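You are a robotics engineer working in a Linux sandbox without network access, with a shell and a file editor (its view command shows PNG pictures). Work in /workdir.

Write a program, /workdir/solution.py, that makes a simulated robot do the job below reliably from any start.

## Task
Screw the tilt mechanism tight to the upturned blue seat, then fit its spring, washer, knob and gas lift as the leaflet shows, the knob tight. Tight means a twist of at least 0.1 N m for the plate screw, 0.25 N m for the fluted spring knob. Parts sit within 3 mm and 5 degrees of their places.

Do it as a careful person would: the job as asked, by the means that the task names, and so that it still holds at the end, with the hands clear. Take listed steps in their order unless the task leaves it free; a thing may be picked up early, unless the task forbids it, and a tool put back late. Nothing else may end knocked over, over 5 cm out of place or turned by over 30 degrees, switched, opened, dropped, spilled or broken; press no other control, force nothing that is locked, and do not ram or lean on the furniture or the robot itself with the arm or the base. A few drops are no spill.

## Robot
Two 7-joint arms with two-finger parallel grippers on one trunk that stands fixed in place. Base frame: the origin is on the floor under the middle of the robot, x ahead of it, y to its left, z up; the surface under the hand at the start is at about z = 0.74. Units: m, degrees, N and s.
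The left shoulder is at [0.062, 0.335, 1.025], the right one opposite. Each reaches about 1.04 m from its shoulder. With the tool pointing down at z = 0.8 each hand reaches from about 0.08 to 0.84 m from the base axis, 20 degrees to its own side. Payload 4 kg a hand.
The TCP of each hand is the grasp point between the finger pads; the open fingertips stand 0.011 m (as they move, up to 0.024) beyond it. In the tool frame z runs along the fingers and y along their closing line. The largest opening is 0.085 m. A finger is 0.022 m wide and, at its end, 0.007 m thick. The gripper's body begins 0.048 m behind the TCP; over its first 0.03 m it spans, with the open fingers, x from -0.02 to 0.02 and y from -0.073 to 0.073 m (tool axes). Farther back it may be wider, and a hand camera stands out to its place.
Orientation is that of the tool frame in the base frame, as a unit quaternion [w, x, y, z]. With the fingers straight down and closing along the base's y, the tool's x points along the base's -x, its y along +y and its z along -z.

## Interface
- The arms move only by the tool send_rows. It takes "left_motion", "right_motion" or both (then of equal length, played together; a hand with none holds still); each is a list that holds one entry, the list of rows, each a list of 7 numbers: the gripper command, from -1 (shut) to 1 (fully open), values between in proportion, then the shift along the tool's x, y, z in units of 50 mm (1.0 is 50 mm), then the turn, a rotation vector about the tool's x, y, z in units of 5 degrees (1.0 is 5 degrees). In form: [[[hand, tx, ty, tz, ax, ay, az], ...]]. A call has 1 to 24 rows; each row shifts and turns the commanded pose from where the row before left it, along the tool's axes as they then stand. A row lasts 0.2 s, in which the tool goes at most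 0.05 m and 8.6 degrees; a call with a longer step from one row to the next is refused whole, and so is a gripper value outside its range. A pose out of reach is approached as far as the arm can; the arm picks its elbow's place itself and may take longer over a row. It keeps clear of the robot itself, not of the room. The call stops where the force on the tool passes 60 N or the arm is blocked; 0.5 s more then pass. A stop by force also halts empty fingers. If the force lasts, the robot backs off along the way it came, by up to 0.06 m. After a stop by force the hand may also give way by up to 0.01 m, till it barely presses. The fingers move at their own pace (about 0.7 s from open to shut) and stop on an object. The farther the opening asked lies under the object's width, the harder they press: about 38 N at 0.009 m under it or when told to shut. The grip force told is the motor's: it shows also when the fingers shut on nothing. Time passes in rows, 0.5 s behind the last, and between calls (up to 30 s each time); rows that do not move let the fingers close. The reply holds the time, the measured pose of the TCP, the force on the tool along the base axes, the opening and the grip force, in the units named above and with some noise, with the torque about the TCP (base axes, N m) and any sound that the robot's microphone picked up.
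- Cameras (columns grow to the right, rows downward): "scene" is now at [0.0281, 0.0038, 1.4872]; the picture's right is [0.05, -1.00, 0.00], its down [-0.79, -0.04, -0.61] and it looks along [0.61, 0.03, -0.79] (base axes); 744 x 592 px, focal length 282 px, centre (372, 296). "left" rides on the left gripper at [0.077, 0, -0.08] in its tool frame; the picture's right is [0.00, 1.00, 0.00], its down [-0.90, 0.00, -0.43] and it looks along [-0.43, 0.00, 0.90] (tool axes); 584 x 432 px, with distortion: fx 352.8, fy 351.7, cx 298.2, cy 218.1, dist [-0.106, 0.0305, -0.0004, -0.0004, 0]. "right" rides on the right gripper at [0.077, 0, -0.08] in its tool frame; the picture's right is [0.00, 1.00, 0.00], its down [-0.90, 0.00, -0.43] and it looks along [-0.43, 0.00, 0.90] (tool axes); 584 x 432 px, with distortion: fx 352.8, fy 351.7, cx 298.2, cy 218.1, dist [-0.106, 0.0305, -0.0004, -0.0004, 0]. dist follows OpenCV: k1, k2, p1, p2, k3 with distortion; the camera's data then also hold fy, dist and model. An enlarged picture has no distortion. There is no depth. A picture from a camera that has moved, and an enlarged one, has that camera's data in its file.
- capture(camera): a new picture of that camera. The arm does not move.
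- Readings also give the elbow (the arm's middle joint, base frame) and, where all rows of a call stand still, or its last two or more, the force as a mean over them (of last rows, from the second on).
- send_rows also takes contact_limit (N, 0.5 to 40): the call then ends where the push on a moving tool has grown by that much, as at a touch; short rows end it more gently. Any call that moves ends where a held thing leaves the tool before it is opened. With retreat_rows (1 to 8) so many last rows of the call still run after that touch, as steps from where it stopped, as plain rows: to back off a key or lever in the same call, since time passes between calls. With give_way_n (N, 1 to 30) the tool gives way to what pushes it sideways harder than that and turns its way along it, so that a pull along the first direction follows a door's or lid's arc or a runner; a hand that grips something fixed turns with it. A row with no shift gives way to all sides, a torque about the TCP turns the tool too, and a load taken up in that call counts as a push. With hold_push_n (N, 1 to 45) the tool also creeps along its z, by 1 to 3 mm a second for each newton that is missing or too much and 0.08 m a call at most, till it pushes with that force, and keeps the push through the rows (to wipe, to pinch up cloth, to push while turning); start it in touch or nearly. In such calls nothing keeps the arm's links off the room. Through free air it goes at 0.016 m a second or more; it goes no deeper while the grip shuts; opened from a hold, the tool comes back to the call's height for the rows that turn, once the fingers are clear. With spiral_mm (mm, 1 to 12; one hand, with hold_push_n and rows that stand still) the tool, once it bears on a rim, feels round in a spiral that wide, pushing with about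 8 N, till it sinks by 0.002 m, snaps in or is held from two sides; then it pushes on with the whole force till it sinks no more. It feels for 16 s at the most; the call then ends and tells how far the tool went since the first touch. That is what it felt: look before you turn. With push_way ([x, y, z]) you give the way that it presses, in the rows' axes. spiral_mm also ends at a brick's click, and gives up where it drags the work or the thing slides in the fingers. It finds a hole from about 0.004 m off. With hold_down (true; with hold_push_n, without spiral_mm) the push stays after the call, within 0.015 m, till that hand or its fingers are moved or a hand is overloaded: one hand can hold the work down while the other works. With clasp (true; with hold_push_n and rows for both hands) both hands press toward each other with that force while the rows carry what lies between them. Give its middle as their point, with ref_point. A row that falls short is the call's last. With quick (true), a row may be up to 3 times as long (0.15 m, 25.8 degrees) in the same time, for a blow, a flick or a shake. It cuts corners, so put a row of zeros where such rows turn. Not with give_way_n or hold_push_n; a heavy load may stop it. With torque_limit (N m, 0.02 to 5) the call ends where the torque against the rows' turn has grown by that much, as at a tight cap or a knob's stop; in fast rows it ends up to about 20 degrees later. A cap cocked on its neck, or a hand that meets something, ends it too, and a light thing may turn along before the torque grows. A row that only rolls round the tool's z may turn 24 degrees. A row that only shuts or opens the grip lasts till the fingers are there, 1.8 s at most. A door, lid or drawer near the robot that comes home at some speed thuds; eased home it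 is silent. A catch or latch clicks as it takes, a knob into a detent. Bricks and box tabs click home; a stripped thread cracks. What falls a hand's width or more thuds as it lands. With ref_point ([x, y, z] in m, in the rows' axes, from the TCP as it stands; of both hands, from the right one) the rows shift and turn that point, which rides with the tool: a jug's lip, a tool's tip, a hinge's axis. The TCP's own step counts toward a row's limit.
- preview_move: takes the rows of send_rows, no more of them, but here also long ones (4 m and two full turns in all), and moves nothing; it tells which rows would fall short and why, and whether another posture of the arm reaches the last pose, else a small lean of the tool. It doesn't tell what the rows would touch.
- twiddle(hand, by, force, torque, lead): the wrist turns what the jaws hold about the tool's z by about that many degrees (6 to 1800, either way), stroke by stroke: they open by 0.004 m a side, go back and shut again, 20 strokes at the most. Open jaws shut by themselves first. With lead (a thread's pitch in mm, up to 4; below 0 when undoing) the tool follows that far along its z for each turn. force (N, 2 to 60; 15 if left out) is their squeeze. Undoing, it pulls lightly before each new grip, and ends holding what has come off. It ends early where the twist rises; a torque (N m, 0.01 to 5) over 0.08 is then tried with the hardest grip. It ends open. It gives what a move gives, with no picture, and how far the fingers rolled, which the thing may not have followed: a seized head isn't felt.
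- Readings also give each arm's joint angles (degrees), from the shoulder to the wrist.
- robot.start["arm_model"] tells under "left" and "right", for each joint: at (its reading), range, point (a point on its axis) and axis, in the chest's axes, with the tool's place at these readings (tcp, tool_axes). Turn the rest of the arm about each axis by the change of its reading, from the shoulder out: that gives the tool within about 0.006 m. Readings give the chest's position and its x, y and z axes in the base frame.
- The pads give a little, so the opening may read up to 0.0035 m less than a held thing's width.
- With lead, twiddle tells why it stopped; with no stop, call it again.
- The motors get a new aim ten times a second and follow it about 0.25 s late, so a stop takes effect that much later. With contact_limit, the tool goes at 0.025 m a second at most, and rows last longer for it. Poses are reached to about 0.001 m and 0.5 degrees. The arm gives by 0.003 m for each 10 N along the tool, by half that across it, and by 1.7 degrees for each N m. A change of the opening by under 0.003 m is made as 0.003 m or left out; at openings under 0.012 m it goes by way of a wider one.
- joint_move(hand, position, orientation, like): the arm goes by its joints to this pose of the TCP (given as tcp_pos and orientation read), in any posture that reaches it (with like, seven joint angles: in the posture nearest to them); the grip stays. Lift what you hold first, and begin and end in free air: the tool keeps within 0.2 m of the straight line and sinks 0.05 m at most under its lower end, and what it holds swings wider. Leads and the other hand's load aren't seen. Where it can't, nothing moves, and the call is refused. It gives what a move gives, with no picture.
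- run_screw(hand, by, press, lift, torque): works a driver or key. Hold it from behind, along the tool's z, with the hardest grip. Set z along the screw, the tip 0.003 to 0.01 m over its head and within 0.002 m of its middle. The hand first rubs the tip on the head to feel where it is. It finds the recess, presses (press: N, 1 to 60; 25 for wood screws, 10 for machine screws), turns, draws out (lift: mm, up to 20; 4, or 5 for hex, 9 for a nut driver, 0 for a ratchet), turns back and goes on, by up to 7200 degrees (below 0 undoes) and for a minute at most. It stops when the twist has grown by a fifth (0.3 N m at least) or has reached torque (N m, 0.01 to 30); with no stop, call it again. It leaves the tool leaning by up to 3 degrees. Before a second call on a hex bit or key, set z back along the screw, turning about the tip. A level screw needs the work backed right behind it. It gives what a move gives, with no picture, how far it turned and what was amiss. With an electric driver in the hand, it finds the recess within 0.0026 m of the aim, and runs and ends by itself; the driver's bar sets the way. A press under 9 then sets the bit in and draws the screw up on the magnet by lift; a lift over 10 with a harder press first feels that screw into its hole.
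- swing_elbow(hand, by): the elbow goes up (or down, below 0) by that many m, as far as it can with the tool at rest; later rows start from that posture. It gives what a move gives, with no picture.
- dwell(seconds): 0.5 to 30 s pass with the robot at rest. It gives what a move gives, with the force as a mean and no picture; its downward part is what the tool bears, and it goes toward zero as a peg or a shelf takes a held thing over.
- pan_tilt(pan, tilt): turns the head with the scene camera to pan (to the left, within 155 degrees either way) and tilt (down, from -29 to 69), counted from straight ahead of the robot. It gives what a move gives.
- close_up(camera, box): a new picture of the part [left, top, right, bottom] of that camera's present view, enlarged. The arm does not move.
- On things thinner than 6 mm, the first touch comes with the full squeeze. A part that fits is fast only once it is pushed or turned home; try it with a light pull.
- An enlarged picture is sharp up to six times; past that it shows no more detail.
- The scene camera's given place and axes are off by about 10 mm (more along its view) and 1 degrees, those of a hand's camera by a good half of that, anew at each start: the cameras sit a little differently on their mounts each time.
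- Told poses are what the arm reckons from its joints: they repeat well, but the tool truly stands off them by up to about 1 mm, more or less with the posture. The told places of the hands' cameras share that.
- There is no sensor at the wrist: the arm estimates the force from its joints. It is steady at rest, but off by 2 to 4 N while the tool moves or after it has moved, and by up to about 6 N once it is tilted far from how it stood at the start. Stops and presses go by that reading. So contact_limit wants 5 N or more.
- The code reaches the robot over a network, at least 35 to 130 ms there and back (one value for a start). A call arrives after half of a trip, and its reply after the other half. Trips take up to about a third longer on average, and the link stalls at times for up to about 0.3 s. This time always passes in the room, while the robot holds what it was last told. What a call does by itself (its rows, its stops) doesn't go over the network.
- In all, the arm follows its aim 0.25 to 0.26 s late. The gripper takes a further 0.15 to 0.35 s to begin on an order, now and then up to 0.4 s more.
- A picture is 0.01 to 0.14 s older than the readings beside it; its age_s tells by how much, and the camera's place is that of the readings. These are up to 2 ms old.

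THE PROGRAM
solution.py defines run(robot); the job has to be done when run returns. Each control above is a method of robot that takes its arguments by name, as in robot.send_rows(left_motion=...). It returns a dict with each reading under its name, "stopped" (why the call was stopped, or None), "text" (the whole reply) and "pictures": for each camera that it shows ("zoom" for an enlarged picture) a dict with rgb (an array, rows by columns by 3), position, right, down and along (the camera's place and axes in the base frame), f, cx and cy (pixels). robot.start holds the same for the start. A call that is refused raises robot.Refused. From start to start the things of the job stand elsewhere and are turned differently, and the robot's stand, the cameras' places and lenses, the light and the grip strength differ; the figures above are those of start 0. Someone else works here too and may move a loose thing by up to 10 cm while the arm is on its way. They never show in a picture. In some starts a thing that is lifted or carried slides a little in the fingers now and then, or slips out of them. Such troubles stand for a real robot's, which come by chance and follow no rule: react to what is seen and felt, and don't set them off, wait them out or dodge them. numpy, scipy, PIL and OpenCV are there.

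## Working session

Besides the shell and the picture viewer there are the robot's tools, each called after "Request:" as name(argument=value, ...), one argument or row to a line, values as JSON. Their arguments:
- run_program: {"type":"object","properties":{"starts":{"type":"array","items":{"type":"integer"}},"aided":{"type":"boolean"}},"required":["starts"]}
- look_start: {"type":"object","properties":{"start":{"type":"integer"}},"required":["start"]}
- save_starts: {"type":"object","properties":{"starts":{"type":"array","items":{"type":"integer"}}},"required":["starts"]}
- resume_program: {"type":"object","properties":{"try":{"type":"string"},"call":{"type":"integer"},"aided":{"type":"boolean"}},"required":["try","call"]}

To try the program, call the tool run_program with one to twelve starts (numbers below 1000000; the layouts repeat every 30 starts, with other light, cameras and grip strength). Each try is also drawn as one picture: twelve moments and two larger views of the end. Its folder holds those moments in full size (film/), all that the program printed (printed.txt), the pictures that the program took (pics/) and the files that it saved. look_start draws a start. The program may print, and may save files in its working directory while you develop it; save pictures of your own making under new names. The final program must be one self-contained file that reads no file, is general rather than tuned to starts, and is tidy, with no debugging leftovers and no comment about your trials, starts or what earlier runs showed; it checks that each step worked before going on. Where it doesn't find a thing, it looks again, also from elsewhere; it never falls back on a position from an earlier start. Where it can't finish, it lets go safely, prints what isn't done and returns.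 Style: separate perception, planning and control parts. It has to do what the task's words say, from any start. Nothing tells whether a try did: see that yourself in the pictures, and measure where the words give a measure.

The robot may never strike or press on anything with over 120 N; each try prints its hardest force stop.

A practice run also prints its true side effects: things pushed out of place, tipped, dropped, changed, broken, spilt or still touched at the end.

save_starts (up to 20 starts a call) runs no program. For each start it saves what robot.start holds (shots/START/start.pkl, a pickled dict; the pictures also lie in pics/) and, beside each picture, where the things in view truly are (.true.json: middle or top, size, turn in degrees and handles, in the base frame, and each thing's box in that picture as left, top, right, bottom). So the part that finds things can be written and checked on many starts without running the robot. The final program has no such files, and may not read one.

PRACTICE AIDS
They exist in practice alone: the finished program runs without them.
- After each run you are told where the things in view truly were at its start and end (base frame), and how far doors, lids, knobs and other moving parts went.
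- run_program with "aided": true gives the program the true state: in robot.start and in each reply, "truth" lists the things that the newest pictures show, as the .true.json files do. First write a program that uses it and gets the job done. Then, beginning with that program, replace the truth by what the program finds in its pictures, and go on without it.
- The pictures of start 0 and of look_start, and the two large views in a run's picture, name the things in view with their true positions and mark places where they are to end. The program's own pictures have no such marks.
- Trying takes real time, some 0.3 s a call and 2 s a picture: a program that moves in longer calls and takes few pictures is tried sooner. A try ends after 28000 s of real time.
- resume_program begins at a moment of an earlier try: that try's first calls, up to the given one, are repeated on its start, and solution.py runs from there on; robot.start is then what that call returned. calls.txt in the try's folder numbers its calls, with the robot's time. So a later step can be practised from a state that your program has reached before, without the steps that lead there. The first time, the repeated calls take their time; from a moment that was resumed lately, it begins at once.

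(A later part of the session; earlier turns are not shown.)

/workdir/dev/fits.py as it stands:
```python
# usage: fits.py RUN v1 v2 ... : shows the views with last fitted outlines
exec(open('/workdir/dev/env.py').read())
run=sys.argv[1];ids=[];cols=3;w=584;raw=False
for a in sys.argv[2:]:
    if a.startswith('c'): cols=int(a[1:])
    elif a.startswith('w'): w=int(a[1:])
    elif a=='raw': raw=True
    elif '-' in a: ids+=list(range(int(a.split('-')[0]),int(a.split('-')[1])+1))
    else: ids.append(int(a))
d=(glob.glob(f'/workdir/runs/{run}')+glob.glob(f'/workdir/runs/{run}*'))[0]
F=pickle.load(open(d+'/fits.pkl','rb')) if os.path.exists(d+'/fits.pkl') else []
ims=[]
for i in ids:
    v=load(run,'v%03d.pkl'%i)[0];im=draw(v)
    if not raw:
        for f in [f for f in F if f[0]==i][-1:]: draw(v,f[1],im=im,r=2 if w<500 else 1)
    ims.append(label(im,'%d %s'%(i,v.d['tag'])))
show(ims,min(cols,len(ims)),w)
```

```bash
cd /workdir && grep -v "refused\|joint_move\|preview" runs/034_start0/out.txt | cut -c1-220 | head -75; python3 dev/fits.py 034_start0 112-119 c4 w440; cat src/b4_find.py
```

```text
6 mount [-0.1 3.3 -2.6] 0.90
17 mount [5.6 2.7 -11.7] 0.70
30 level seat v1-2 [646.2 -38.7 795.0] -0.1 q 0.75 err [-1.8 -1.7 0.4] tilt 0/0
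40 level gas lift v3-4 [744.1 243.2 749.0] 0.0 q 0.52 err [-8.9 0.2 0.5] tilt 0/0
47 level tilt mechanism v5-6 [568.5 294.6 749.0] -0.2 q 0.79 err [0.5 -1.5 -0.1] tilt 0/0
60 level electric driver v7-8 [758.3 -325.1 746.0] -3.0 q 0.69 err [0.3 -1.1 -42.5] tilt 0/0
67 level parts board v9-10 [577.1 -361.8 749.0] 0.1 q 0.79 err [-0.9 -0.8 0.5] tilt 0/0
67 ## Done: finding the parts. t=93
76  flat v11-12 [0.5 -0.1 0.0] -0.04 q 0.81
76 measure seat v12 [646.7 -38.8 795.0] -0.13 err [-1.3 -1.8 0.4] tilt 0/0
83  flat v13-14 [-1.0 0.3 0.0] -0.04 q 0.83
83 measure tilt mechanism v14 [567.5 294.9 749.0] -0.20 err [-0.5 -1.3 -0.1] tilt 0/0
89  near carry_mechanism v15-15 [0.0 0.1 0.0] q 0.73
96  took tilt mechanism op [58.1] off [-0.5 0.1 0.5] F [-1.5 -1.   1.7]
142   set down, lowerings 8
151  flat v16-17 [0.3 0.5 0.0] 0.32 q 0.76
151 measure tilt mechanism v17 [647.1 -38.1 795.0] -0.17 err [-0.9 -1.2 -0.1] tilt 0/0
151  weave ('[0.2 -0.1 0.0]', 'miss', '[0.4 0.6 -0.0 0.6 0.4 0.9 -0.0 0.9]')
158  near carry_mechanism v18-18 [-0.2 0.8 0.0] q 0.63
164  took tilt mechanism op [58.1] off [-0.1 -0.2 0.4] F [ 0.2 -0.9  0.1]
185   set down, lowerings 4
195  flat v19-20 [0.6 11.8 0.0] -2.08 q 0.40
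195 measure tilt mechanism v20 [647.5 -27.7 795.0] -2.14 err [-4.5 -5.2 -0.1] tilt 0/0
195  weave None
201  near carry_mechanism v21-21 [4.0 -2.5 -0.0] q 0.34
208  took tilt mechanism op [58.4] off [2.5 1.0 1.2] F [ 2.4 -1.9  1.2]
221   set down, lowerings 1
228 level seat v22-23 [646.4 -43.4 795.0] -0.2 q 0.78 err [-1.6 -1.4 0.4] tilt 0/0
235  flat v24-25 [0.3 -0.3 0.0] 0.01 q 0.80
235 measure seat v25 [646.7 -43.7 795.0] -0.15 err [-1.3 -1.7 0.4] tilt 0/0
243  flat v26-27 [0.0 2.4 0.0] 2.17 q 0.81
243 measure tilt mechanism v27 [568.6 296.9 749.0] 2.15 err [-0.4 -1.6 -0.1] tilt 0/0
249  near carry_mechanism v28-28 [-0.2 0.2 0.0] q 0.75
255  took tilt mechanism op [58.1] off [-0.3 -0.3 0.1] F [-1.4 -1.2  1.5]
268   set down, lowerings 1
277  flat v29-30 [0.8 0.4 0.0] -0.31 q 0.76
277 measure tilt mechanism v30 [647.3 -44.0 795.0] -0.30 err [-0.7 -1.2 -0.1] tilt 0/0
277  weave ('[-0.1 0.1 0.0]', 'miss', '[1.0 -0.6 0.4 -0.7 1.0 -0.2 0.4 -0.2]')
284  near carry_mechanism v31-31 [-0.5 0.2 0.0] q 0.66
290  took tilt mechanism op [58.1] off [-0.1 -0.1 1.0] F [ 0.3 -2.1  1.5]
334   set down, lowerings 8
344  flat v32-33 [0.2 0.5 0.0] 0.28 q 0.72
344 measure tilt mechanism v33 [646.1 -43.9 795.0] 0.57 err [-0.9 -0.5 -0.1] tilt 0/0
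344  weave ('[-0.2 0.3 0.0]', 'miss', '[-1.6 0.2 0.8 0.5 -1.6 -1.2 0.8 -1.4]')
351  near carry_mechanism v34-34 [-0.0 0.6 0.0] q 0.63
356  took tilt mechanism op [58.1] off [-0.5 0.1 0.8] F [-0.3 -2.3 -0.3]
367   set down, lowerings 1
376  flat v35-36 [0.1 -0.1 0.0] -0.39 q 0.73
376 measure tilt mechanism v36 [646.3 -43.6 795.0] -0.98 err [-0.7 -1.3 -0.1] tilt 0/0
376  weave ('[0.0 0.2 0.0]', 'miss', '[1.0 -0.9 -1.8 -1.2 1.0 0.7 -1.8 1.1]')
383  near carry_mechanism v37-37 [0.3 0.4 0.0] q 0.66
390  took tilt mechanism op [58.1] off [-0.3 -0.1 -0.1] F [-2.5 -0.7 -0.3]
421   set down, lowerings 5
431  flat v38-39 [0.4 -0.1 0.0] 0.37 q 0.76
431 measure tilt mechanism v39 [646.8 -43.9 795.0] 0.52 err [-0.2 -1.5 -0.1] tilt 0/0
431  weave ('[0.2 0.1 0.0]', 'miss', '[-1.0 0.3 0.8 0.5 -1.0 -0.8 0.8 -1.0]')
438  near carry_mechanism v40-40 [-0.6 0.9 0.0] q 0.61
443  took tilt mechanism op [58.1] off [-0.2 -0.1 -0.1] F [-1.2 -2.7 -0.9]
469   set down, lowerings 4
479  flat v41-42 [0.8 0.3 0.0] -0.30 q 0.77
479 measure tilt mechanism v42 [647.3 -43.3 795.0] -0.44 err [-0.7 -1.6 -0.1] tilt 0/0
479  weave ('[0.1 -0.0 0.0]', 'miss', '[0.8 0.3 0.2 0.2 0.8 0.7 0.2 0.7]')
479 ## Done: putting the mechanism on the seat. t=626
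496 round knob v47-49 [631.6 -362.7 770.0] from [-3.5 -5.1 0.7] q 0.64 err [-1.4 -1.7 -1.0] tilt 0/0
507 round spring v50-52 [566.9 -302.0 768.6] from [-4.7 3.2 9.2] q 0.77 err [-1.1 -1.0 -1.4] tilt 0/0
515 round washer v53-55 [566.9 -422.1 756.1] from [1.2 -5.7 5.1] q 0.67 err [-1.1 -1.1 -5.9] tilt 0/0
525 round screw v56-58 [477.6 -467.4 737.3] from [9.5 -8.4 7.7] q 0.00 err [8.6 -13.4 -6.7] tilt 76/81
534 round screw v59-61 [514.3 -475.8 743.0] from [2.8 -0.0 2.0] q 0.48 err [-0.7 -0.8 -1.0] tilt 81/82
544 round screw v62-64 [547.9 -474.9 743.0] from [-6.8 5.1 2.0] q 0.47 err [-1.1 0.1 -1.0] tilt 81/81
554 round screw v65-67 [502.3 -340.5 747.7] from [-0.2 -0.3 15.0] q 0.00 err [29.3 22.5 -2.3] tilt 179/114
563 round screw v68-70 [502.1 -427.9 747.7] from [3.0 -2.9 15.0] q 0.00 err [33.1 26.1 3.7] tilt 178/81
571 round screw v71-73 [511.0 -296.5 757.8] from [-8.9 -2.3 4.9] q 0.00 err [38.0 66.5 7.8] tilt 78/114
580 round screw v74-76 [502.3 -384.3 747.4] from [-0.2 1.5 15.3] q 0.00 err [29.3 -21.3 -2.6] tilt 179/114
588 round screw v77-79 [510.3 -232.7 751.8] from [-2.2 -9.1 -6.8] q 0.00 err [37.3 130.3 1.8] tilt 76/114
596 round screw v80-82 [479.7 -363.8 754.2] from [7.4 -1.1 -0.7] q 0.03 err [6.7 -0.8 4.2] tilt 177/114


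# ---- Finding things: by colour first, then by their edges ----

def colour_score(views, kind, places, rotation):
    """How well the pictures' colours suit the thing with its origin at each of the places."""
    total = 0
    for points, feature, weight in kind.marks:
        spots = places[..., None, :] + points @ rotation.T
        value = seen = 0
        for view in views:
            uv = view.project(spots)
            inside = view.inside(uv)
            value = value + (sample(view.feature(feature, places.mean((0, 1))), uv) * inside).sum(-1)
            seen = seen + inside.sum(-1)
        total = total + weight * value / np.maximum(seen, 0.7 * len(points) * (weight > 0) + 1e-6)
    return total


def likely_poses(views, kind, places, rotations, count=1, apart=3):
    """The best places of a grid by colour, each with its best rotation and its score."""
    scores = np.array([colour_score(views, kind, places, rotation) for rotation in rotations])
    best = scores.max(0)
    peaks = np.argwhere(best >= ndimage.maximum_filter(best, 2 * apart + 1))
    chosen = []
    for i, j in sorted(peaks.tolist(), key=lambda cell: -best[tuple(cell)]):
        if len(chosen) < count and all(max(abs(i - a), abs(j - b)) > apart for a, b in chosen):
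            chosen.append((i, j))
    return [(Pose(places[i, j], rotations[scores[:, i, j].argmax()]), float(best[i, j]))
            for i, j in chosen]


def try_poses(views, outline, poses, offsets, cell):
    """Each pose at the one of the offsets where its outline meets most edges, best first."""
    totals = np.zeros((len(poses), len(offsets)))
    normals = np.array([heading(22.5 * k)[:2] for k in range(8)])
    for view in views:
        outlines = [placed(outline(pose.inverse()(view.eye)), pose) for pose in poses]
        anchor = view.middle_of(outlines[0][:, :3])
        pitch = view.pixels(cell, anchor)
        shifts = np.round((view.project(anchor + offsets) - view.project(anchor)) / pitch).astype(int)
        traces = [trace(view, lines) for lines in outlines]
        cells = [np.round(uv.clip(-view.size, 2 * view.size) / pitch).astype(int) for uv, _, _ in traces]
        low = np.vstack(cells).min(0) + shifts.min(0)
        size = np.vstack(cells).max(0) + shifts.max(0) + 1 - low
        uv = (np.stack(np.indices(size), -1) + low) * pitch
        steps = [np.tanh(view.contrast(uv, normal, False, 0.45 * pitch) / 0.15) for normal in normals]
        merit = np.array([steps[k] - 0.5 * steps[k - 4] for k in range(8)])
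        windows = np.lib.stride_tricks.sliding_window_view(merit, np.ptp(shifts, axis=0) + 1, (1, 2))
        for total, at, (_, normal, _) in zip(totals, cells, traces):
            ways = np.round(np.degrees(np.arctan2(normal[:, 1], normal[:, 0])) / 22.5).astype(int)
            scores = windows[(ways % 8, *(at + shifts.min(0) - low).T)].sum(0)
            total += scores[tuple((shifts - shifts.min(0)).T)] / np.sqrt(len(at))
    order = np.argsort(-totals.max(1))
    return [poses[k].shifted(offsets[totals[k].argmax()]) for k in order]


def box_offsets(half, pitch):
    ticks = [np.arange(-round(h / pitch), round(h / pitch) + 1) * pitch for h in half]
    return np.array(list(itertools.product(*ticks)))


def fit_pose(views, outline, pose, spread, reaches, pivot=None):
    """Refines a pose within a spread (mm and degrees, about the pivot's axes) and reaches (mm)."""
    pivot = pivot or pose
    inner = pivot.inverse() @ pose
    local = {view: placed(outline(pose.inverse()(view.eye)), inner) for view in views}
    spread = np.maximum(spread, 1e-3) * np.repeat([MM, np.radians(1)], 3)
    x, _ = fit_outline(views, lambda x, view: placed(local[view], pivot.nudged(x)),
                       np.zeros(6), spread, np.array(reaches) * MM, 0.15)
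    return pivot.nudged(x) @ inner


def evidence(views, outline, pose, blur):
    """How much better the edges run along the outline than across it: mean and weighted sum."""
    merits = []
    for view in views:
        lines = placed(outline(pose.inverse()(view.eye)), pose)
        uv, normal, _ = trace(view, lines)
        width = view.pixels(blur, view.middle_of(lines[:, :3]))
        along, square = (np.tanh(view.contrast(uv, way, False, width) / 0.12)
                         for way in (normal, normal[:, ::-1] * [1, -1]))
        merits.append((along - 0.5 * square)[view.inside(uv)])
    merits = np.concatenate(merits)
    return merits.sum() / max(len(merits), 20), merits.sum() / np.sqrt(max(len(merits), 20))


def leaning(kind, middle, axis):
    """The pose of a round thing from its middle and its axis."""
    rotation = swing(UP, axis)
    return Pose(middle - rotation @ kind.middle, rotation)


def axes_at(tilts, step):
    """Directions at the given tilts from upright, about step degrees apart."""
    counts = [max(round(360 * np.sin(np.radians(tilt)) / step), 1) for tilt in tilts]
    return [turn(UP, 360 * k / count) @ turn(Y, tilt) @ UP
            for tilt, count in zip(tilts, counts) for k in range(count)]


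def above(kind, height):
    """The outline of a thing that stands in a holder of that height."""
    def outline(eye):
        whole = kind.outline(eye)
        return whole[whole[:, 2] > height]
    return outline


def find_level(views, kind, guess, half, yaw, outline=None, by_colour=True):
    """The pose of a thing that stands level near the guess, and its evidence."""
    outline, pose, cell = outline or kind.outline, guess, 2 * MM
    if by_colour and kind is not SEAT:
        rotations = [turn(UP, a) @ guess.R for a in np.linspace(-yaw, yaw, 2 * (yaw // 5) + 1)]
        pose = likely_poses(views, kind, grid(guess.p, half, half, 2 * cell), rotations)[0][0]
        half, yaw = 0.024, min(yaw, 8)
    step = np.degrees(1.5 * cell / norm(kind.skin[:, :2]).max())
    angles = np.linspace(-yaw, yaw, 2 * round(yaw / step) + 1)
    poses = [pose.turned(turn(UP, a), pose.p) for a in angles]
    pose = try_poses(views, outline, poses, box_offsets([half, half, 0], cell), cell)[0]
    for reaches in ([4, 2.5], [1.5, 1]):
        pose = fit_pose(views, outline, pose, [5, 5, 1, 0, 0, min(yaw, 3)], reaches)
    pose = Pose(level(pose.p, guess.p[2]), turn(UP, pose.yaw))
    return pose, evidence(views, outline, pose, 1.0 * MM)[0]


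def find_flat(views, guess, outline, finer=None):
    """The exact pose of the seat or the plate from close views, and its evidence."""
    pose = guess
    for half in (0.012, 0.003):
        poses = [pose.turned(turn(UP, a), pose.p) for a in np.linspace(-350, 350, 13) * half]
        pose = try_poses(views, outline, poses, box_offsets([half, half, 0], MM), MM)[0]
    for model, reaches in ((outline, [2, 1, 0.6]), (finer or outline, [0.6, 0.45, 0.35])):
        pose = fit_pose(views, model, pose, [3, 3, 0, 0, 0, 1], reaches)
    return (Pose(level(pose.p, guess.p[2]), turn(UP, pose.yaw)),
            evidence(views, outline, pose, 0.25 * MM)[0])


def find_near(views, outline, pose, half, cell):
    """The pose, shifted by up to half (mm along the base's axes) onto the edges, and its evidence."""
    if not views:
        return pose, 0.0
    pose = try_poses(views, outline, [pose], box_offsets(np.array(half) * MM, cell * MM), cell * MM)[0]
    pose = fit_pose(views, outline, pose, np.r_[np.minimum(half, 1.5), 0, 0, 0],
                    cell * np.array([1.6, 1, 0.6]), Pose(pose.p))
    return pose, evidence(views, outline, pose, 0.3 * cell * MM)[0]


def find_hole(views, mechanism, hole, empty=True):
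    """The plate's pose near one of its holes; the height comes from the weave of the seat."""
    points = grid(mechanism(hole), 0.045, 0.045, 0.7 * MM).reshape(-1, 3)
    points = points[distance(moved(MECHANISM.shape, mechanism), points) > 0.008]
    for view in views:
        points = points[view.shows(points)]
    rises = np.arange(-30, 31) * 0.1 * MM
    if len(views) == 2 and len(points) > 300:
        a, b = (view.weave(points + rises[:, None, None] * UP) for view in views)
        match = (a * b).sum(1) / (norm(a) * norm(b) + 1e-9)
        mechanism = mechanism.shifted(rises[match.argmax()] * UP * (match.max() > 0.25))
    if not empty:
        views = [view.without(moved(drum(7.5, 3, 14), Pose(mechanism(hole)))) for view in views]
    return find_near(views, lambda eye: corner_edges(eye, hole, empty), mechanism, [8, 8, 0], 0.8)


def find_weave(bare_views, bare_seat, views, mechanism):
    """The seat's pose under the mechanism, from how its weave lay round the near holes, or None."""
    pitch, reach, bores = 0.2 * MM, 100, []

    def overlap(a, b):
        middle = tuple(slice(n // 2 - reach, n // 2 + reach + 1) for n in a.shape)
        return signal.correlate(b, a, "same", "fft")[middle]

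    for bare, view, hole in zip(bare_views, views, HOLES[2:]):
        patch = grid(hole, 0.045, 0.045, pitch)
        old = bare.weave(bare_seat(patch)).astype(float)
        new = view.without(grown(moved(MECHANISM.shape, mechanism), 2 * MM)).weave(mechanism(patch))
        power = overlap(old ** 2, 1.0 * (new != 0)) * overlap(1.0 * (old != 0), new ** 2)
        match = overlap(old, new) / np.sqrt(np.maximum(power, 0.1 * power.max() + 1e-9))
        if match.max() < 0.56:
            return None
        shift = pitch * (np.array(np.unravel_index(match.argmax(), match.shape)) - reach)
        bores.append(mechanism(hole + level(shift, 0)))
    axes = turn(UP, bearing(bores[0] - bores[1]) - bearing(HOLES[2] - HOLES[3]))
    return Pose(np.mean(bores, 0) - axes @ HOLES[2:].mean(0), axes)


def find_stud(views, mechanism):
    return find_near(views, stud_edges, mechanism, [8, 8, 1.6], 0.8)


def find_socket(views, mechanism):
    return find_near(views, socket_edges, mechanism, [8, 8, 1.6], 0.8)


def settle(views, masks, kind, pose, spread, outline=None, pivot=None):
    """Fits a round thing, first to its silhouette: the pose, its evidence and how much is seen."""
    outline, step = outline or kind.outline, kind.spacing / MM
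    for pictures, reaches in ((masks, [1.2, 0.7]), (masks, [0.45]), (views, [0.5, 0.4, 0.27])):
        pose = fit_pose(pictures, outline, pose, spread, step * np.array(reaches),
                        Pose(pose(kind.middle if pivot is None else pivot)))
    fine = evidence(views, outline, pose, 0.12 * kind.spacing)
    coarse = evidence(masks, outline, pose, 0.27 * kind.spacing)
    return pose, (fine[0] + coarse[0]) / 2, (fine[1] + coarse[1]) / 2


def at_tilt(kind, pose, tilt):
    """The pose of a round thing with the same middle and heading at another tilt."""
    return leaning(kind, pose(kind.middle), turn(UP, bearing(pose.axis)) @ turn(Y, tilt) @ UP)


def sunk(kind, pose, ground):
    """How far the thing reaches under the ground, its outermost millimetres not counted."""
    points = pose(kind.skin)
    under = np.min([ground(points + offset) for offset in circle(1.5 * MM, 0, 4)], 0)
    return (under - points[:, 2]).max()


def credit(views, kind, pose, ground):
    """From 0 to 1, whether a thing that has a mask stands out of the ground and fills it."""
    if not kind.mask:
        return 1.0
    points = pose(np.linspace(0.08, 0.92, 11)[:, None] * kind.length * UP)
    points = points[points[:, 2] > ground(points)]
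    values = [sample(view.feature(kind.mask, pose.p), view.project(points[view.shows(points)]))
              for view in views if len(points) and view.shows(points).any()]
    filled = sum(map(np.sum, values)) / max(sum(map(len, values)), 3 * len(views))
    return ramp(filled, 0.7, 0.95) * ramp(sunk(kind, pose, ground), 0.016, 0.011)


def distinct(poses, count, degrees):
    chosen = []
    for pose in poses:
        if len(chosen) < count and all(angle(pose.axis, other.axis) > degrees for other in chosen):
            chosen.append(pose)
    return chosen


def find_round(views, kind, middle, half, ground, holes=()):
    """The best pose of a round thing with its middle near a point, and its evidence.

    Poses that rest plainly on the ground, or in one of the rack's holes, count for more than
    free ones, and those that reach under the ground for less.
    """
    masks = [view.of_feature(kind.mask, middle) for view in views] if kind.mask else views
    poses = [leaning(kind, middle, axis) for axis in axes_at(kind.tilts, 15)]
    cell, play = min(0.8 * kind.spacing, 2 * MM), 2 * kind.spacing / MM
    poses = try_poses(masks, kind.outline, poses, box_offsets(half, cell), cell)
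    free = [settle(views, masks, kind, pose, [play] * 3 + [8] * 3) for pose in distinct(poses, 6, 14)]
    free.sort(key=lambda result: -result[2])
    results = [(pose, merit, amount * (1 - 0.3 * ramp(sunk(kind, pose, ground), 2 * MM, 8 * MM)))
               for pose, merit, amount in free]
    for rest in kind.rests:
        for pose in [pose for pose, _, _ in free if abs(pose.tilt - rest) < 25][:2]:
            pose = at_tilt(kind, pose, rest)
            pose = pose.shifted((np.median(ground(pose(kind.skin))) - pose(kind.skin)[:, 2].min()) * UP)
            pose, merit, amount = settle(views, masks, kind, pose, [play, play, 0.4, 0, 0, 8])
            results.append((pose, merit, amount * (1.08 if sunk(kind, pose, ground) < 2 * MM else 0.9)))
    for hole in holes:
        if norm((hole - middle)[:2]) < 0.015:
            head = above(kind, 0.009)
            pose = try_poses(masks, head, [Pose(hole - 0.009 * UP)], box_offsets([3 * MM, 3 * MM, 0], cell), cell)[0]
            pose, merit, amount = settle(views, masks, kind, pose, [1.5, 1.5, 0.4, 2, 2, 0], head, 0.021 * UP)
            results.append((pose, merit, 1.05 * amount))
    shares = [credit(views, kind, pose, ground) for pose, _, _ in results]
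    best = int(np.argmax([share * amount for share, (_, _, amount) in zip(shares, results)]))
    return results[best][0], shares[best] * results[best][1]


def find_held(view, kind, pose, pivot):
    """The pose of a held thing that may have slid or swung; its y is the jaws' closing line."""
    cell = min(0.8 * kind.spacing, 1.5 * MM)
    step = np.degrees(2 * cell / kind.length)
    poses = [pose.turned(turn(pose.R[:, 1], a * step) @ turn(pose.R[:, 0], b * step), pose(pivot))
             for a in range(-5, 6) for b in (range(-2, 3) if kind is SCREW else [0])]
    slide = unit(np.cross(pose.R[:, 1], pose(pivot) - view.eye))
    offsets = np.arange(-6, 7)[:, None] * cell * slide
    others = distinct(try_poses([view], kind.outline, poses, offsets, cell), 4, 0.9 * step)
    doubts = [0.0] + [0.06 + 0.004 * angle(other.axis, pose.axis) for other in others]
    results = []
    for fitted, doubt in zip([pose, *others], doubts):
        for reaches in ([1.5, 1.0], [0.6, 0.4]):
            fitted = fit_pose([view], kind.outline, fitted, [0.18, 0.08, 0.18, 0.25, 0.4, 0],
                              cell / MM * np.array(reaches), fitted @ Pose(pivot))
        results.append((fitted, evidence([view], kind.outline, fitted, 0.2 * cell)[0] - doubt))
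    return max(results, key=lambda result: result[1])
```

View /workdir/pics/s.png

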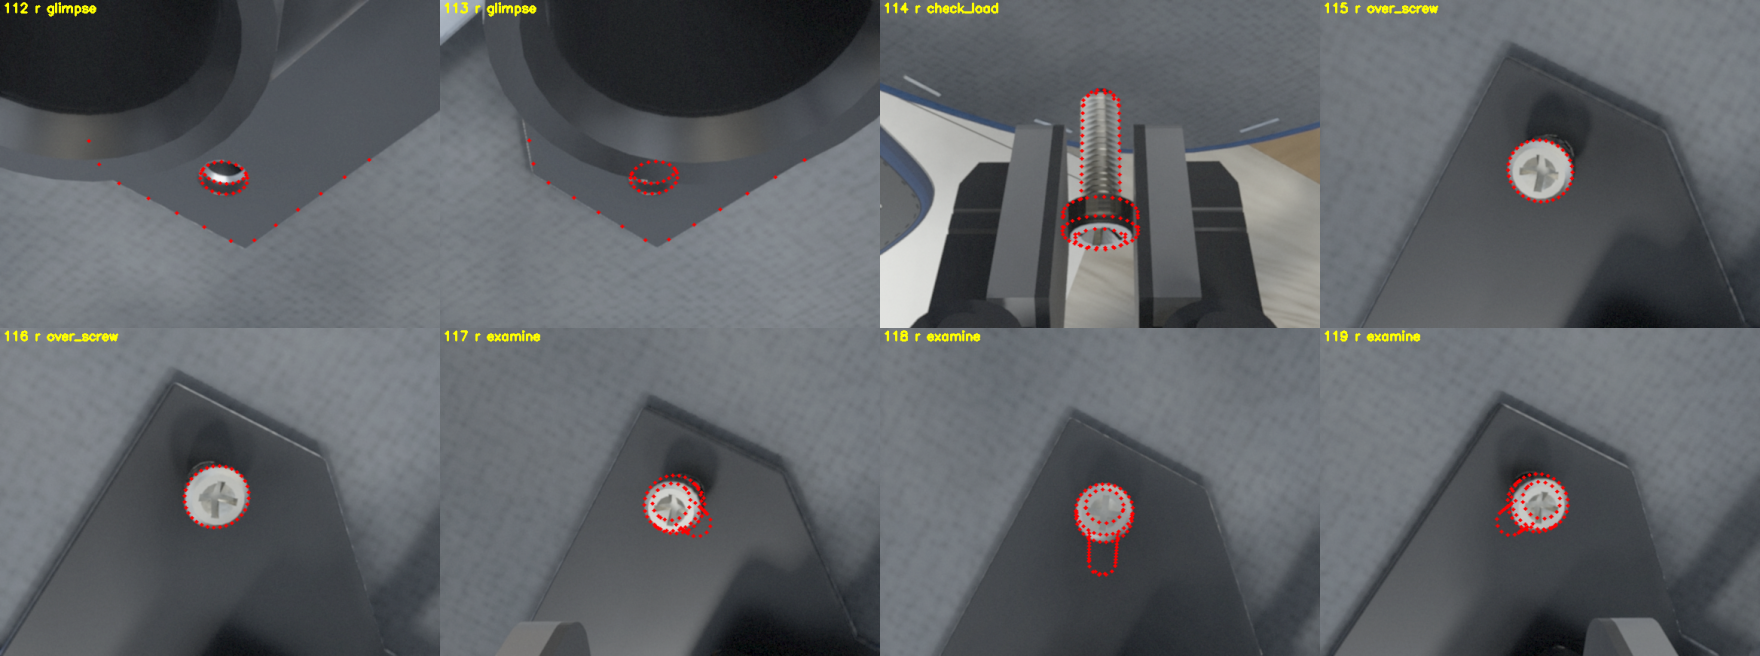

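```bash
cd /workdir && f() { grep -v "refused\|joint_move\|preview\|q 0.0" runs/034_start$1/out.txt | cut -c1-200; }; f 1 | sed -n '/Done: putting/,$p' | head -130
```

```text
386 ## Done: putting the mechanism on the seat. t=480
403 round knob v37-39 [631.8 -360.6 770.2] from [-3.1 -5.9 0.5] q 0.63 err [-1.2 0.4 -0.8] tilt 0/0
411 round spring v40-42 [567.1 -300.9 769.3] from [-1.4 0.3 8.5] q 0.78 err [-0.9 0.1 -0.7] tilt 0/0
419 round washer v43-45 [567.1 -420.6 761.6] from [-1.4 -3.0 -0.4] q 0.83 err [-0.9 0.4 -0.4] tilt 2/0
431 round screw v46-48 [527.1 -324.7 753.2] from [-3.5 -2.9 0.3] q 0.51 err [-0.9 0.3 0.2] tilt 81/81
440 round screw v49-51 [596.9 -466.8 749.3] from [-1.2 -4.7 -4.3] q 0.53 err [-0.1 0.2 0.3] tilt 110/110
448 round screw v52-54 [512.6 -458.1 753.2] from [-1.0 1.5 0.3] q 0.46 err [-0.4 0.9 0.2] tilt 81/81
473 round screw v61-63 [510.3 -335.3 757.5] from [-7.6 -4.3 5.2] q 0.19 err [-17.7 -10.3 4.5] tilt 92/81
790 round screw v173-175 [466.2 -464.4 744.2] from [4.4 -3.1 0.8] q 0.41 err [0.2 0.6 0.2] tilt 81/81
790 ## Done: finding the small parts. t=879
790 plan right screw [512.6 -458.1 753.2] rest cost 1.1 9 9 w [11.0]
796  near pick v176-176 [-0.2 0.1 0.7] q 0.59
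803  took screw op [10.4] off [0.4 -0.4 0.2] F [ 0.   1.9 -0.7]
817   set down, lowerings 1
826 round screw v177-179 [547.6 -505.2 744.1] from [1.1 -0.8 1.4] q 0.42 err [-0.4 0.8 0.1] tilt 81/81
826 plan right screw [547.6 -505.2 744.1] final cost 2.6 -46 35 w [11.0]
833  near pick v180-180 [0.1 -0.5 -1.1] q 0.49
840  took screw op [10.4] off [0.1 -0.8 0.0] F [ 1.8  4.1 -1.1]
849  near find_hole v181-182 [0.5 -0.4 -0.0] q 0.65
850  held screw v183-183 foot [0.2 0.2 -0.3] turn 0.4 q 0.61 err [0.0 0.8 0.6] tilt 0/1
855   lower to [790.6] foot [575.4 -125.7 790.6] F [-0.6 -1.4  1. ]
855   insert True taps 1  -8.5 foot-mouth [-0.2 0.0 -8.5]
866  near find_hole v184-185 [-0.3 0.5 0.0] q 0.88
866  near screw_height v184-185 [-3.1 1.9 -1.2] q 0.63
866 screw 3 None
866 ## Mishap: the screw does not stand in its hole. t=979
874 round screw v186-188 [572.6 -120.1 795.3] from [2.9 -5.5 7.9] q 0.13 err [-1.4 3.9 0.3] tilt 15/16
901 round screw v196-198 [572.9 -125.2 795.2] from [-3.4 2.6 7.5] q 0.12 err [-1.1 -1.2 0.2] tilt 18/16
1521 plan right screw [466.2 -464.4 744.2] rest cost 1.3 -6 -6 w [6.0]
1527  near pick v417-417 [0.1 0.1 -0.4] q 0.58
1533  took screw op [4.8] off [0.4 0.4 -0.2] F [0.1 1.5 1.5]
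1546   set down, lowerings 1
1555 round screw v418-420 [547.5 -505.1 744.1] from [0.5 -0.3 1.4] q 0.43 err [-0.5 0.9 0.1] tilt 81/81
1555 plan right screw [547.5 -505.1 744.1] final cost 2.8 -46 35 w [11.0]
1562  near pick v421-421 [-0.0 0.2 -0.6] q 0.57
1568  took screw op [10.4] off [0.5 0.5 -0.3] F [ 2.7  1.5 -0.8]
1578  near find_hole v422-423 [0.3 0.6 -0.0] q 0.49
1579  held screw v424-424 foot [-0.1 0.3 -0.2] turn 0.9 q 0.60 err [-0.6 1.1 0.4] tilt 1/3
1586   insert False taps 1  1.1 foot-mouth [-0.6 0.1 12.1]
1592  near find_hole v425-426 [2.1 -1.0 0.0] q 0.49
1593  held screw v427-427 foot [-0.3 0.0 0.9] turn 0.5 q 0.56 err [-0.1 1.0 -0.3] tilt 1/3
1628   insert False taps 12  1.4 1.4 1.3 1.3 1.3 1.3 1.3 1.3 1.3 1.3 1.1 1.1 foot-mouth [0.9 -2.1 11.9]
1634  near find_hole v428-429 [0.0 0.7 -0.0] q 0.51
1635  held screw v430-430 foot [-0.1 0.3 0.9] turn 0.1 q 0.61 err [-0.9 1.9 -0.1] tilt 1/1
1669   insert False taps 14  2.6 2.6 2.9 2.9 3.4 3.4 3.6 3.6 3.5 3.5 3.4 3.4 2.3 2.3 foot-mouth [0.5 -1.0 12.5]
1675  near find_hole v431-432 [-0.8 2.1 -0.0] q 0.47
1676  held screw v433-433 foot [-0.1 0.1 0.1] turn 0.1 q 0.60 err [-1.2 2.3 0.4] tilt 1/1
1775   insert False taps 38  4.1 4.1 3.3 2.3 2.0 2.0 2.2 2.2 2.1 2.1 2.3 2.3 1.2 1.2 1.9 1.9 2.0 2.0 1.9 1.9 1.9 1.9 1.9 1.9 1.9 1.9 1.7 1.8 1.9 1.9 1.8 1.7 1.9 1.9 2.1 2.0 1.8 1.8 foot-mouth [2.7 -1.
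1775 ## Mishap: the screw does not go in. t=1923
1788   set down, lowerings 1
1797 round screw v434-436 [543.6 -507.0 744.2] from [2.6 0.8 1.3] q 0.41 err [-0.4 0.0 0.2] tilt 81/81
1797 plan right screw [543.6 -507.0 744.2] final cost 3.3 -40 41 w [11.0]
1804  near pick v437-437 [0.2 0.0 -0.8] q 0.47
1811  took screw op [10.4] off [-0.5 -0.3 -0.1] F [ 2.5  1.9 -0.4]
1823  near find_hole v438-439 [-0.2 1.0 0.0] q 0.52
1824  held screw v440-440 foot [0.1 -0.2 -0.1] turn 0.4 q 0.56 err [-0.6 0.2 0.9] tilt 1/0
1833   insert False taps 2  3.9 3.9 foot-mouth [0.4 -1.0 11.6]
1839  near find_hole v441-442 [-0.1 0.8 -0.0] q 0.52
1840  held screw v443-443 foot [-0.0 -0.1 -0.0] turn 0.2 q 0.59 err [-0.6 0.2 0.0] tilt 1/0
1879   insert False taps 14  3.6 3.5 3.5 3.5 3.8 3.8 3.7 3.7 3.6 3.7 3.6 3.6 2.9 2.9 foot-mouth [0.8 -2.1 12.3]
1885  near find_hole v444-445 [-0.1 -0.5 0.0] q 0.52
1886  held screw v446-446 foot [-0.1 -0.1 0.0] turn 0.1 q 0.60 err [-0.8 -0.4 0.1] tilt 1/1
1921   insert False taps 14  3.5 3.8 4.0 4.0 4.0 4.0 4.0 4.0 4.0 4.0 3.7 3.3 3.2 3.0 foot-mouth [0.8 -1.6 12.2]
1927  near find_hole v447-448 [-0.3 0.3 0.0] q 0.51
1928  held screw v449-449 foot [0.0 0.0 0.1] turn 0.2 q 0.60 err [-0.4 -0.2 0.2] tilt 0/1
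2023   insert False taps 37  3.8 3.8 3.7 3.7 3.8 3.8 3.6 3.6 3.5 3.5 3.9 3.9 3.0 3.0 3.7 3.7 3.7 3.7 3.7 3.7 3.6 3.6 4.0 4.0 3.8 3.7 3.8 3.8 3.7 3.7 3.6 3.3 2.8 1.2 1.0 1.3 1.3 foot-mouth [2.9 -1.3 12
2023 ## Mishap: the screw does not go in. t=2221
2036   set down, lowerings 1
2046 round screw v450-452 [540.7 -508.3 744.0] from [3.0 0.4 1.5] q 0.42 err [-0.3 0.7 -0.0] tilt 81/81
2046 plan right screw [540.7 -508.3 744.0] final cost 3.8 -54 27 w [11.0]
2053  near pick v453-453 [0.1 -0.2 -0.2] q 0.67
2060  took screw op [10.4] off [-0.3 0.2 -0.1] F [ 1.   1.5 -1.1]
2072  near find_hole v454-455 [-0.3 1.4 0.0] q 0.52
2073  held screw v456-456 foot [-0.1 0.1 0.3] turn 0.5 q 0.59 err [0.0 1.2 0.2] tilt 1/1
2082   insert False taps 2  2.8 2.9 foot-mouth [-0.3 -1.1 11.9]
2088  near find_hole v457-458 [-0.3 0.3 0.0] q 0.54
2089  held screw v459-459 foot [-0.1 0.2 0.4] turn 0.4 q 0.59 err [-0.4 1.3 0.2] tilt 1/2
2131   insert False taps 14  2.9 2.9 3.8 3.4 3.4 3.4 3.2 3.2 2.0 2.2 2.8 2.8 2.9 2.9 foot-mouth [0.8 -1.4 12.3]
2137  near find_hole v460-461 [-0.2 0.1 0.0] q 0.51
2138  held screw v462-462 foot [0.1 0.2 0.9] turn 0.2 q 0.60 err [-0.5 1.5 0.5] tilt 1/2
2172   insert False taps 10  2.4 2.4 2.9 2.9 2.1 1.3 0.3 -0.9 -0.9 -0.1 foot-mouth [0.5 -0.8 12.4]
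2179  near find_hole v463-464 [-0.2 0.6 0.0] q 0.52
2180  held screw v465-465 foot [0.9 2.9 2.7] turn 5.5 q 0.49 err [0.7 3.1 -0.2] tilt 6/2
2273   insert False taps 38  3.2 3.3 3.7 3.6 3.0 2.7 3.4 3.3 3.6 3.6 3.5 3.5 3.6 3.6 3.5 3.5 3.6 2.8 2.4 2.7 3.6 3.6 3.5 3.5 3.3 3.3 3.4 3.4 3.4 3.4 3.5 3.5 3.4 3.4 3.5 3.4 3.4 3.4 foot-mouth [1.8 -2.
2273 ## Mishap: the screw does not go in. t=2529
2290   set down, lowerings 1
2299 round screw v466-468 [535.8 -510.0 743.6] from [1.1 0.2 1.9] q 0.37 err [-0.2 0.0 -0.4] tilt 81/81
2299 plan right screw [535.8 -510.0 743.6] final cost 4.6 -34 47 w [11.0]
2306  near pick v469-469 [0.4 0.8 -0.5] q 0.44
2311  took screw op [10.4] off [0.4 -0.5 0.3] F [ 2.4  2.  -1.1]
2321  near find_hole v470-471 [0.9 1.1 0.0] q 0.44
2322  held screw v472-472 foot [0.2 0.1 -0.4] turn 0.4 q 0.56 err [-0.7 0.7 0.2] tilt 1/1
2331   insert False taps 2  3.8 3.7 foot-mouth [-0.9 0.1 12.0]
2337  near find_hole v473-474 [-0.5 1.0 0.0] q 0.52
2338  held screw v475-475 foot [-0.1 0.1 0.1] turn 0.1 q 0.54 err [-0.8 0.9 -0.2] tilt 0/1
2375   insert False taps 14  3.8 3.8 3.1 3.1 3.5 3.5 3.3 3.3 3.4 3.4 3.3 3.3 3.5 3.5 foot-mouth [0.7 -2.3 11.9]
2381  near find_hole v476-477 [0.5 0.6 0.0] q 0.49
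2382  held screw v478-478 foot [-0.1 0.1 0.7] turn 0.3 q 0.49 err [-0.6 1.7 0.3] tilt 0/3
2422   insert False taps 14  2.9 2.9 3.9 3.9 3.9 3.9 3.7 3.7 3.7 3.7 2.7 2.7 3.8 3.8 foot-mouth [1.3 -2.1 11.7]
2428  near find_hole v479-480 [-0.5 3.2 0.0] q 0.46
2429  held screw v481-481 foot [-0.4 -0.1 0.0] turn 0.6 q 0.56 err [-0.0 1.6 0.0] tilt 1/2
2435 ## Mishap: the right arm fell short by 2 mm. t=2707
2451   set down, lowerings 1
2460 round screw v482-484 [535.3 -510.5 744.3] from [0.5 -0.1 1.2] q 0.43 err [-0.7 0.5 0.3] tilt 81/81
2460 plan right screw [596.9 -466.8 749.3] rest cost 1.6 0 29 w [11.0]
2467  near pick v485-485 [0.0 -0.2 -0.4] q 0.70
2473  took screw op [10.8] off [-0.2 -0.0 0.2] F [0.9 4.  0.2]
2484   set down, lowerings 1
2493 round screw v486-488 [562.0 -551.7 744.5] from [0.1 0.9 1.0] q 0.41 err [0.0 0.3 0.5] tilt 81/81
2493 plan right screw [562.0 -551.7 744.5] final cost 2.7 -46 35 w [11.0]
2498  near pick v489-489 [0.1 -0.1 -0.8] q 0.54
2505  took screw op [10.4] off [0.3 -0.3 -0.3] F [ 2.1  1.3 -1.2]
2514  near find_hole v490-491 [-0.4 1.8 -0.0] q 0.54
2515  held screw v492-492 foot [-0.1 0.5 0.1] turn 0.7 q 0.62 err [-0.5 0.5 -0.4] tilt 1/1
2525   insert False taps 2  3.9 4.1 foot-mouth [-1.1 -1.4 11.6]
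2531  near find_hole v493-494 [-0.2 1.4 -0.0] q 0.56
2532  held screw v495-495 foot [-0.1 0.2 0.1] turn 0.5 q 0.62 err [-0.2 0.2 0.8] tilt 1/0
2569   insert False taps 14  3.5 2.9 3.4 3.3 3.9 3.9 3.8 3.6 3.4 3.4 3.7 3.7 2.3 2.3 foot-mouth [1.4 -1.2 12.5]
2576  near find_hole v496-497 [0.3 0.7 -0.0] q 0.51
2577  held screw v498-498 foot [-0.1 0.2 0.5] turn 0.1 q 0.60 err [-0.7 1.0 0.7] tilt 2/1
2616   insert False taps 14  2.6 2.6 3.3 3.2 3.6 3.6 3.6 3.4 3.6 3.5 3.6 3.6 2.7 2.7 foot-mouth [0.5 -1.3 11.9]
2622  near find_hole v499-500 [0.2 0.7 -0.0] q 0.52
2623  held screw v501-501 foot [-0.1 0.1 0.2] turn 0.2 q 0.63 err [-0.8 1.1 0.2] tilt 1/0
2712   insert False taps 29  2.6 2.6 3.1 3.1 3.5 3.0 2.6 2.6 2.8 2.9 2.8 2.8 2.3 2.3 2.8 2.8 2.6 2.6 1.9 1.3 0.9 1.1 0.9 0.9 1.0 0.9 0.8 1.0 1.1 foot-mouth [2.8 -1.3 11.8]
2712 ## Mishap: the screw does not go in. t=3039
2724   set down, lowerings 1
2733 round screw v502-504 [557.9 -552.1 744.6] from [2.9 0.4 0.9] q 0.43 err [-0.1 0.9 0.6] tilt 81/81
2733 plan right screw [557.9 -552.1 744.6] final cost 3.3 -54 27 w [11.0]
2738  near pick v505-505 [-0.4 0.1 -0.1] q 0.67
2744  took screw op [10.4] off [-0.1 -0.6 0.1] F [ 2.5  2.7 -0.6]
```

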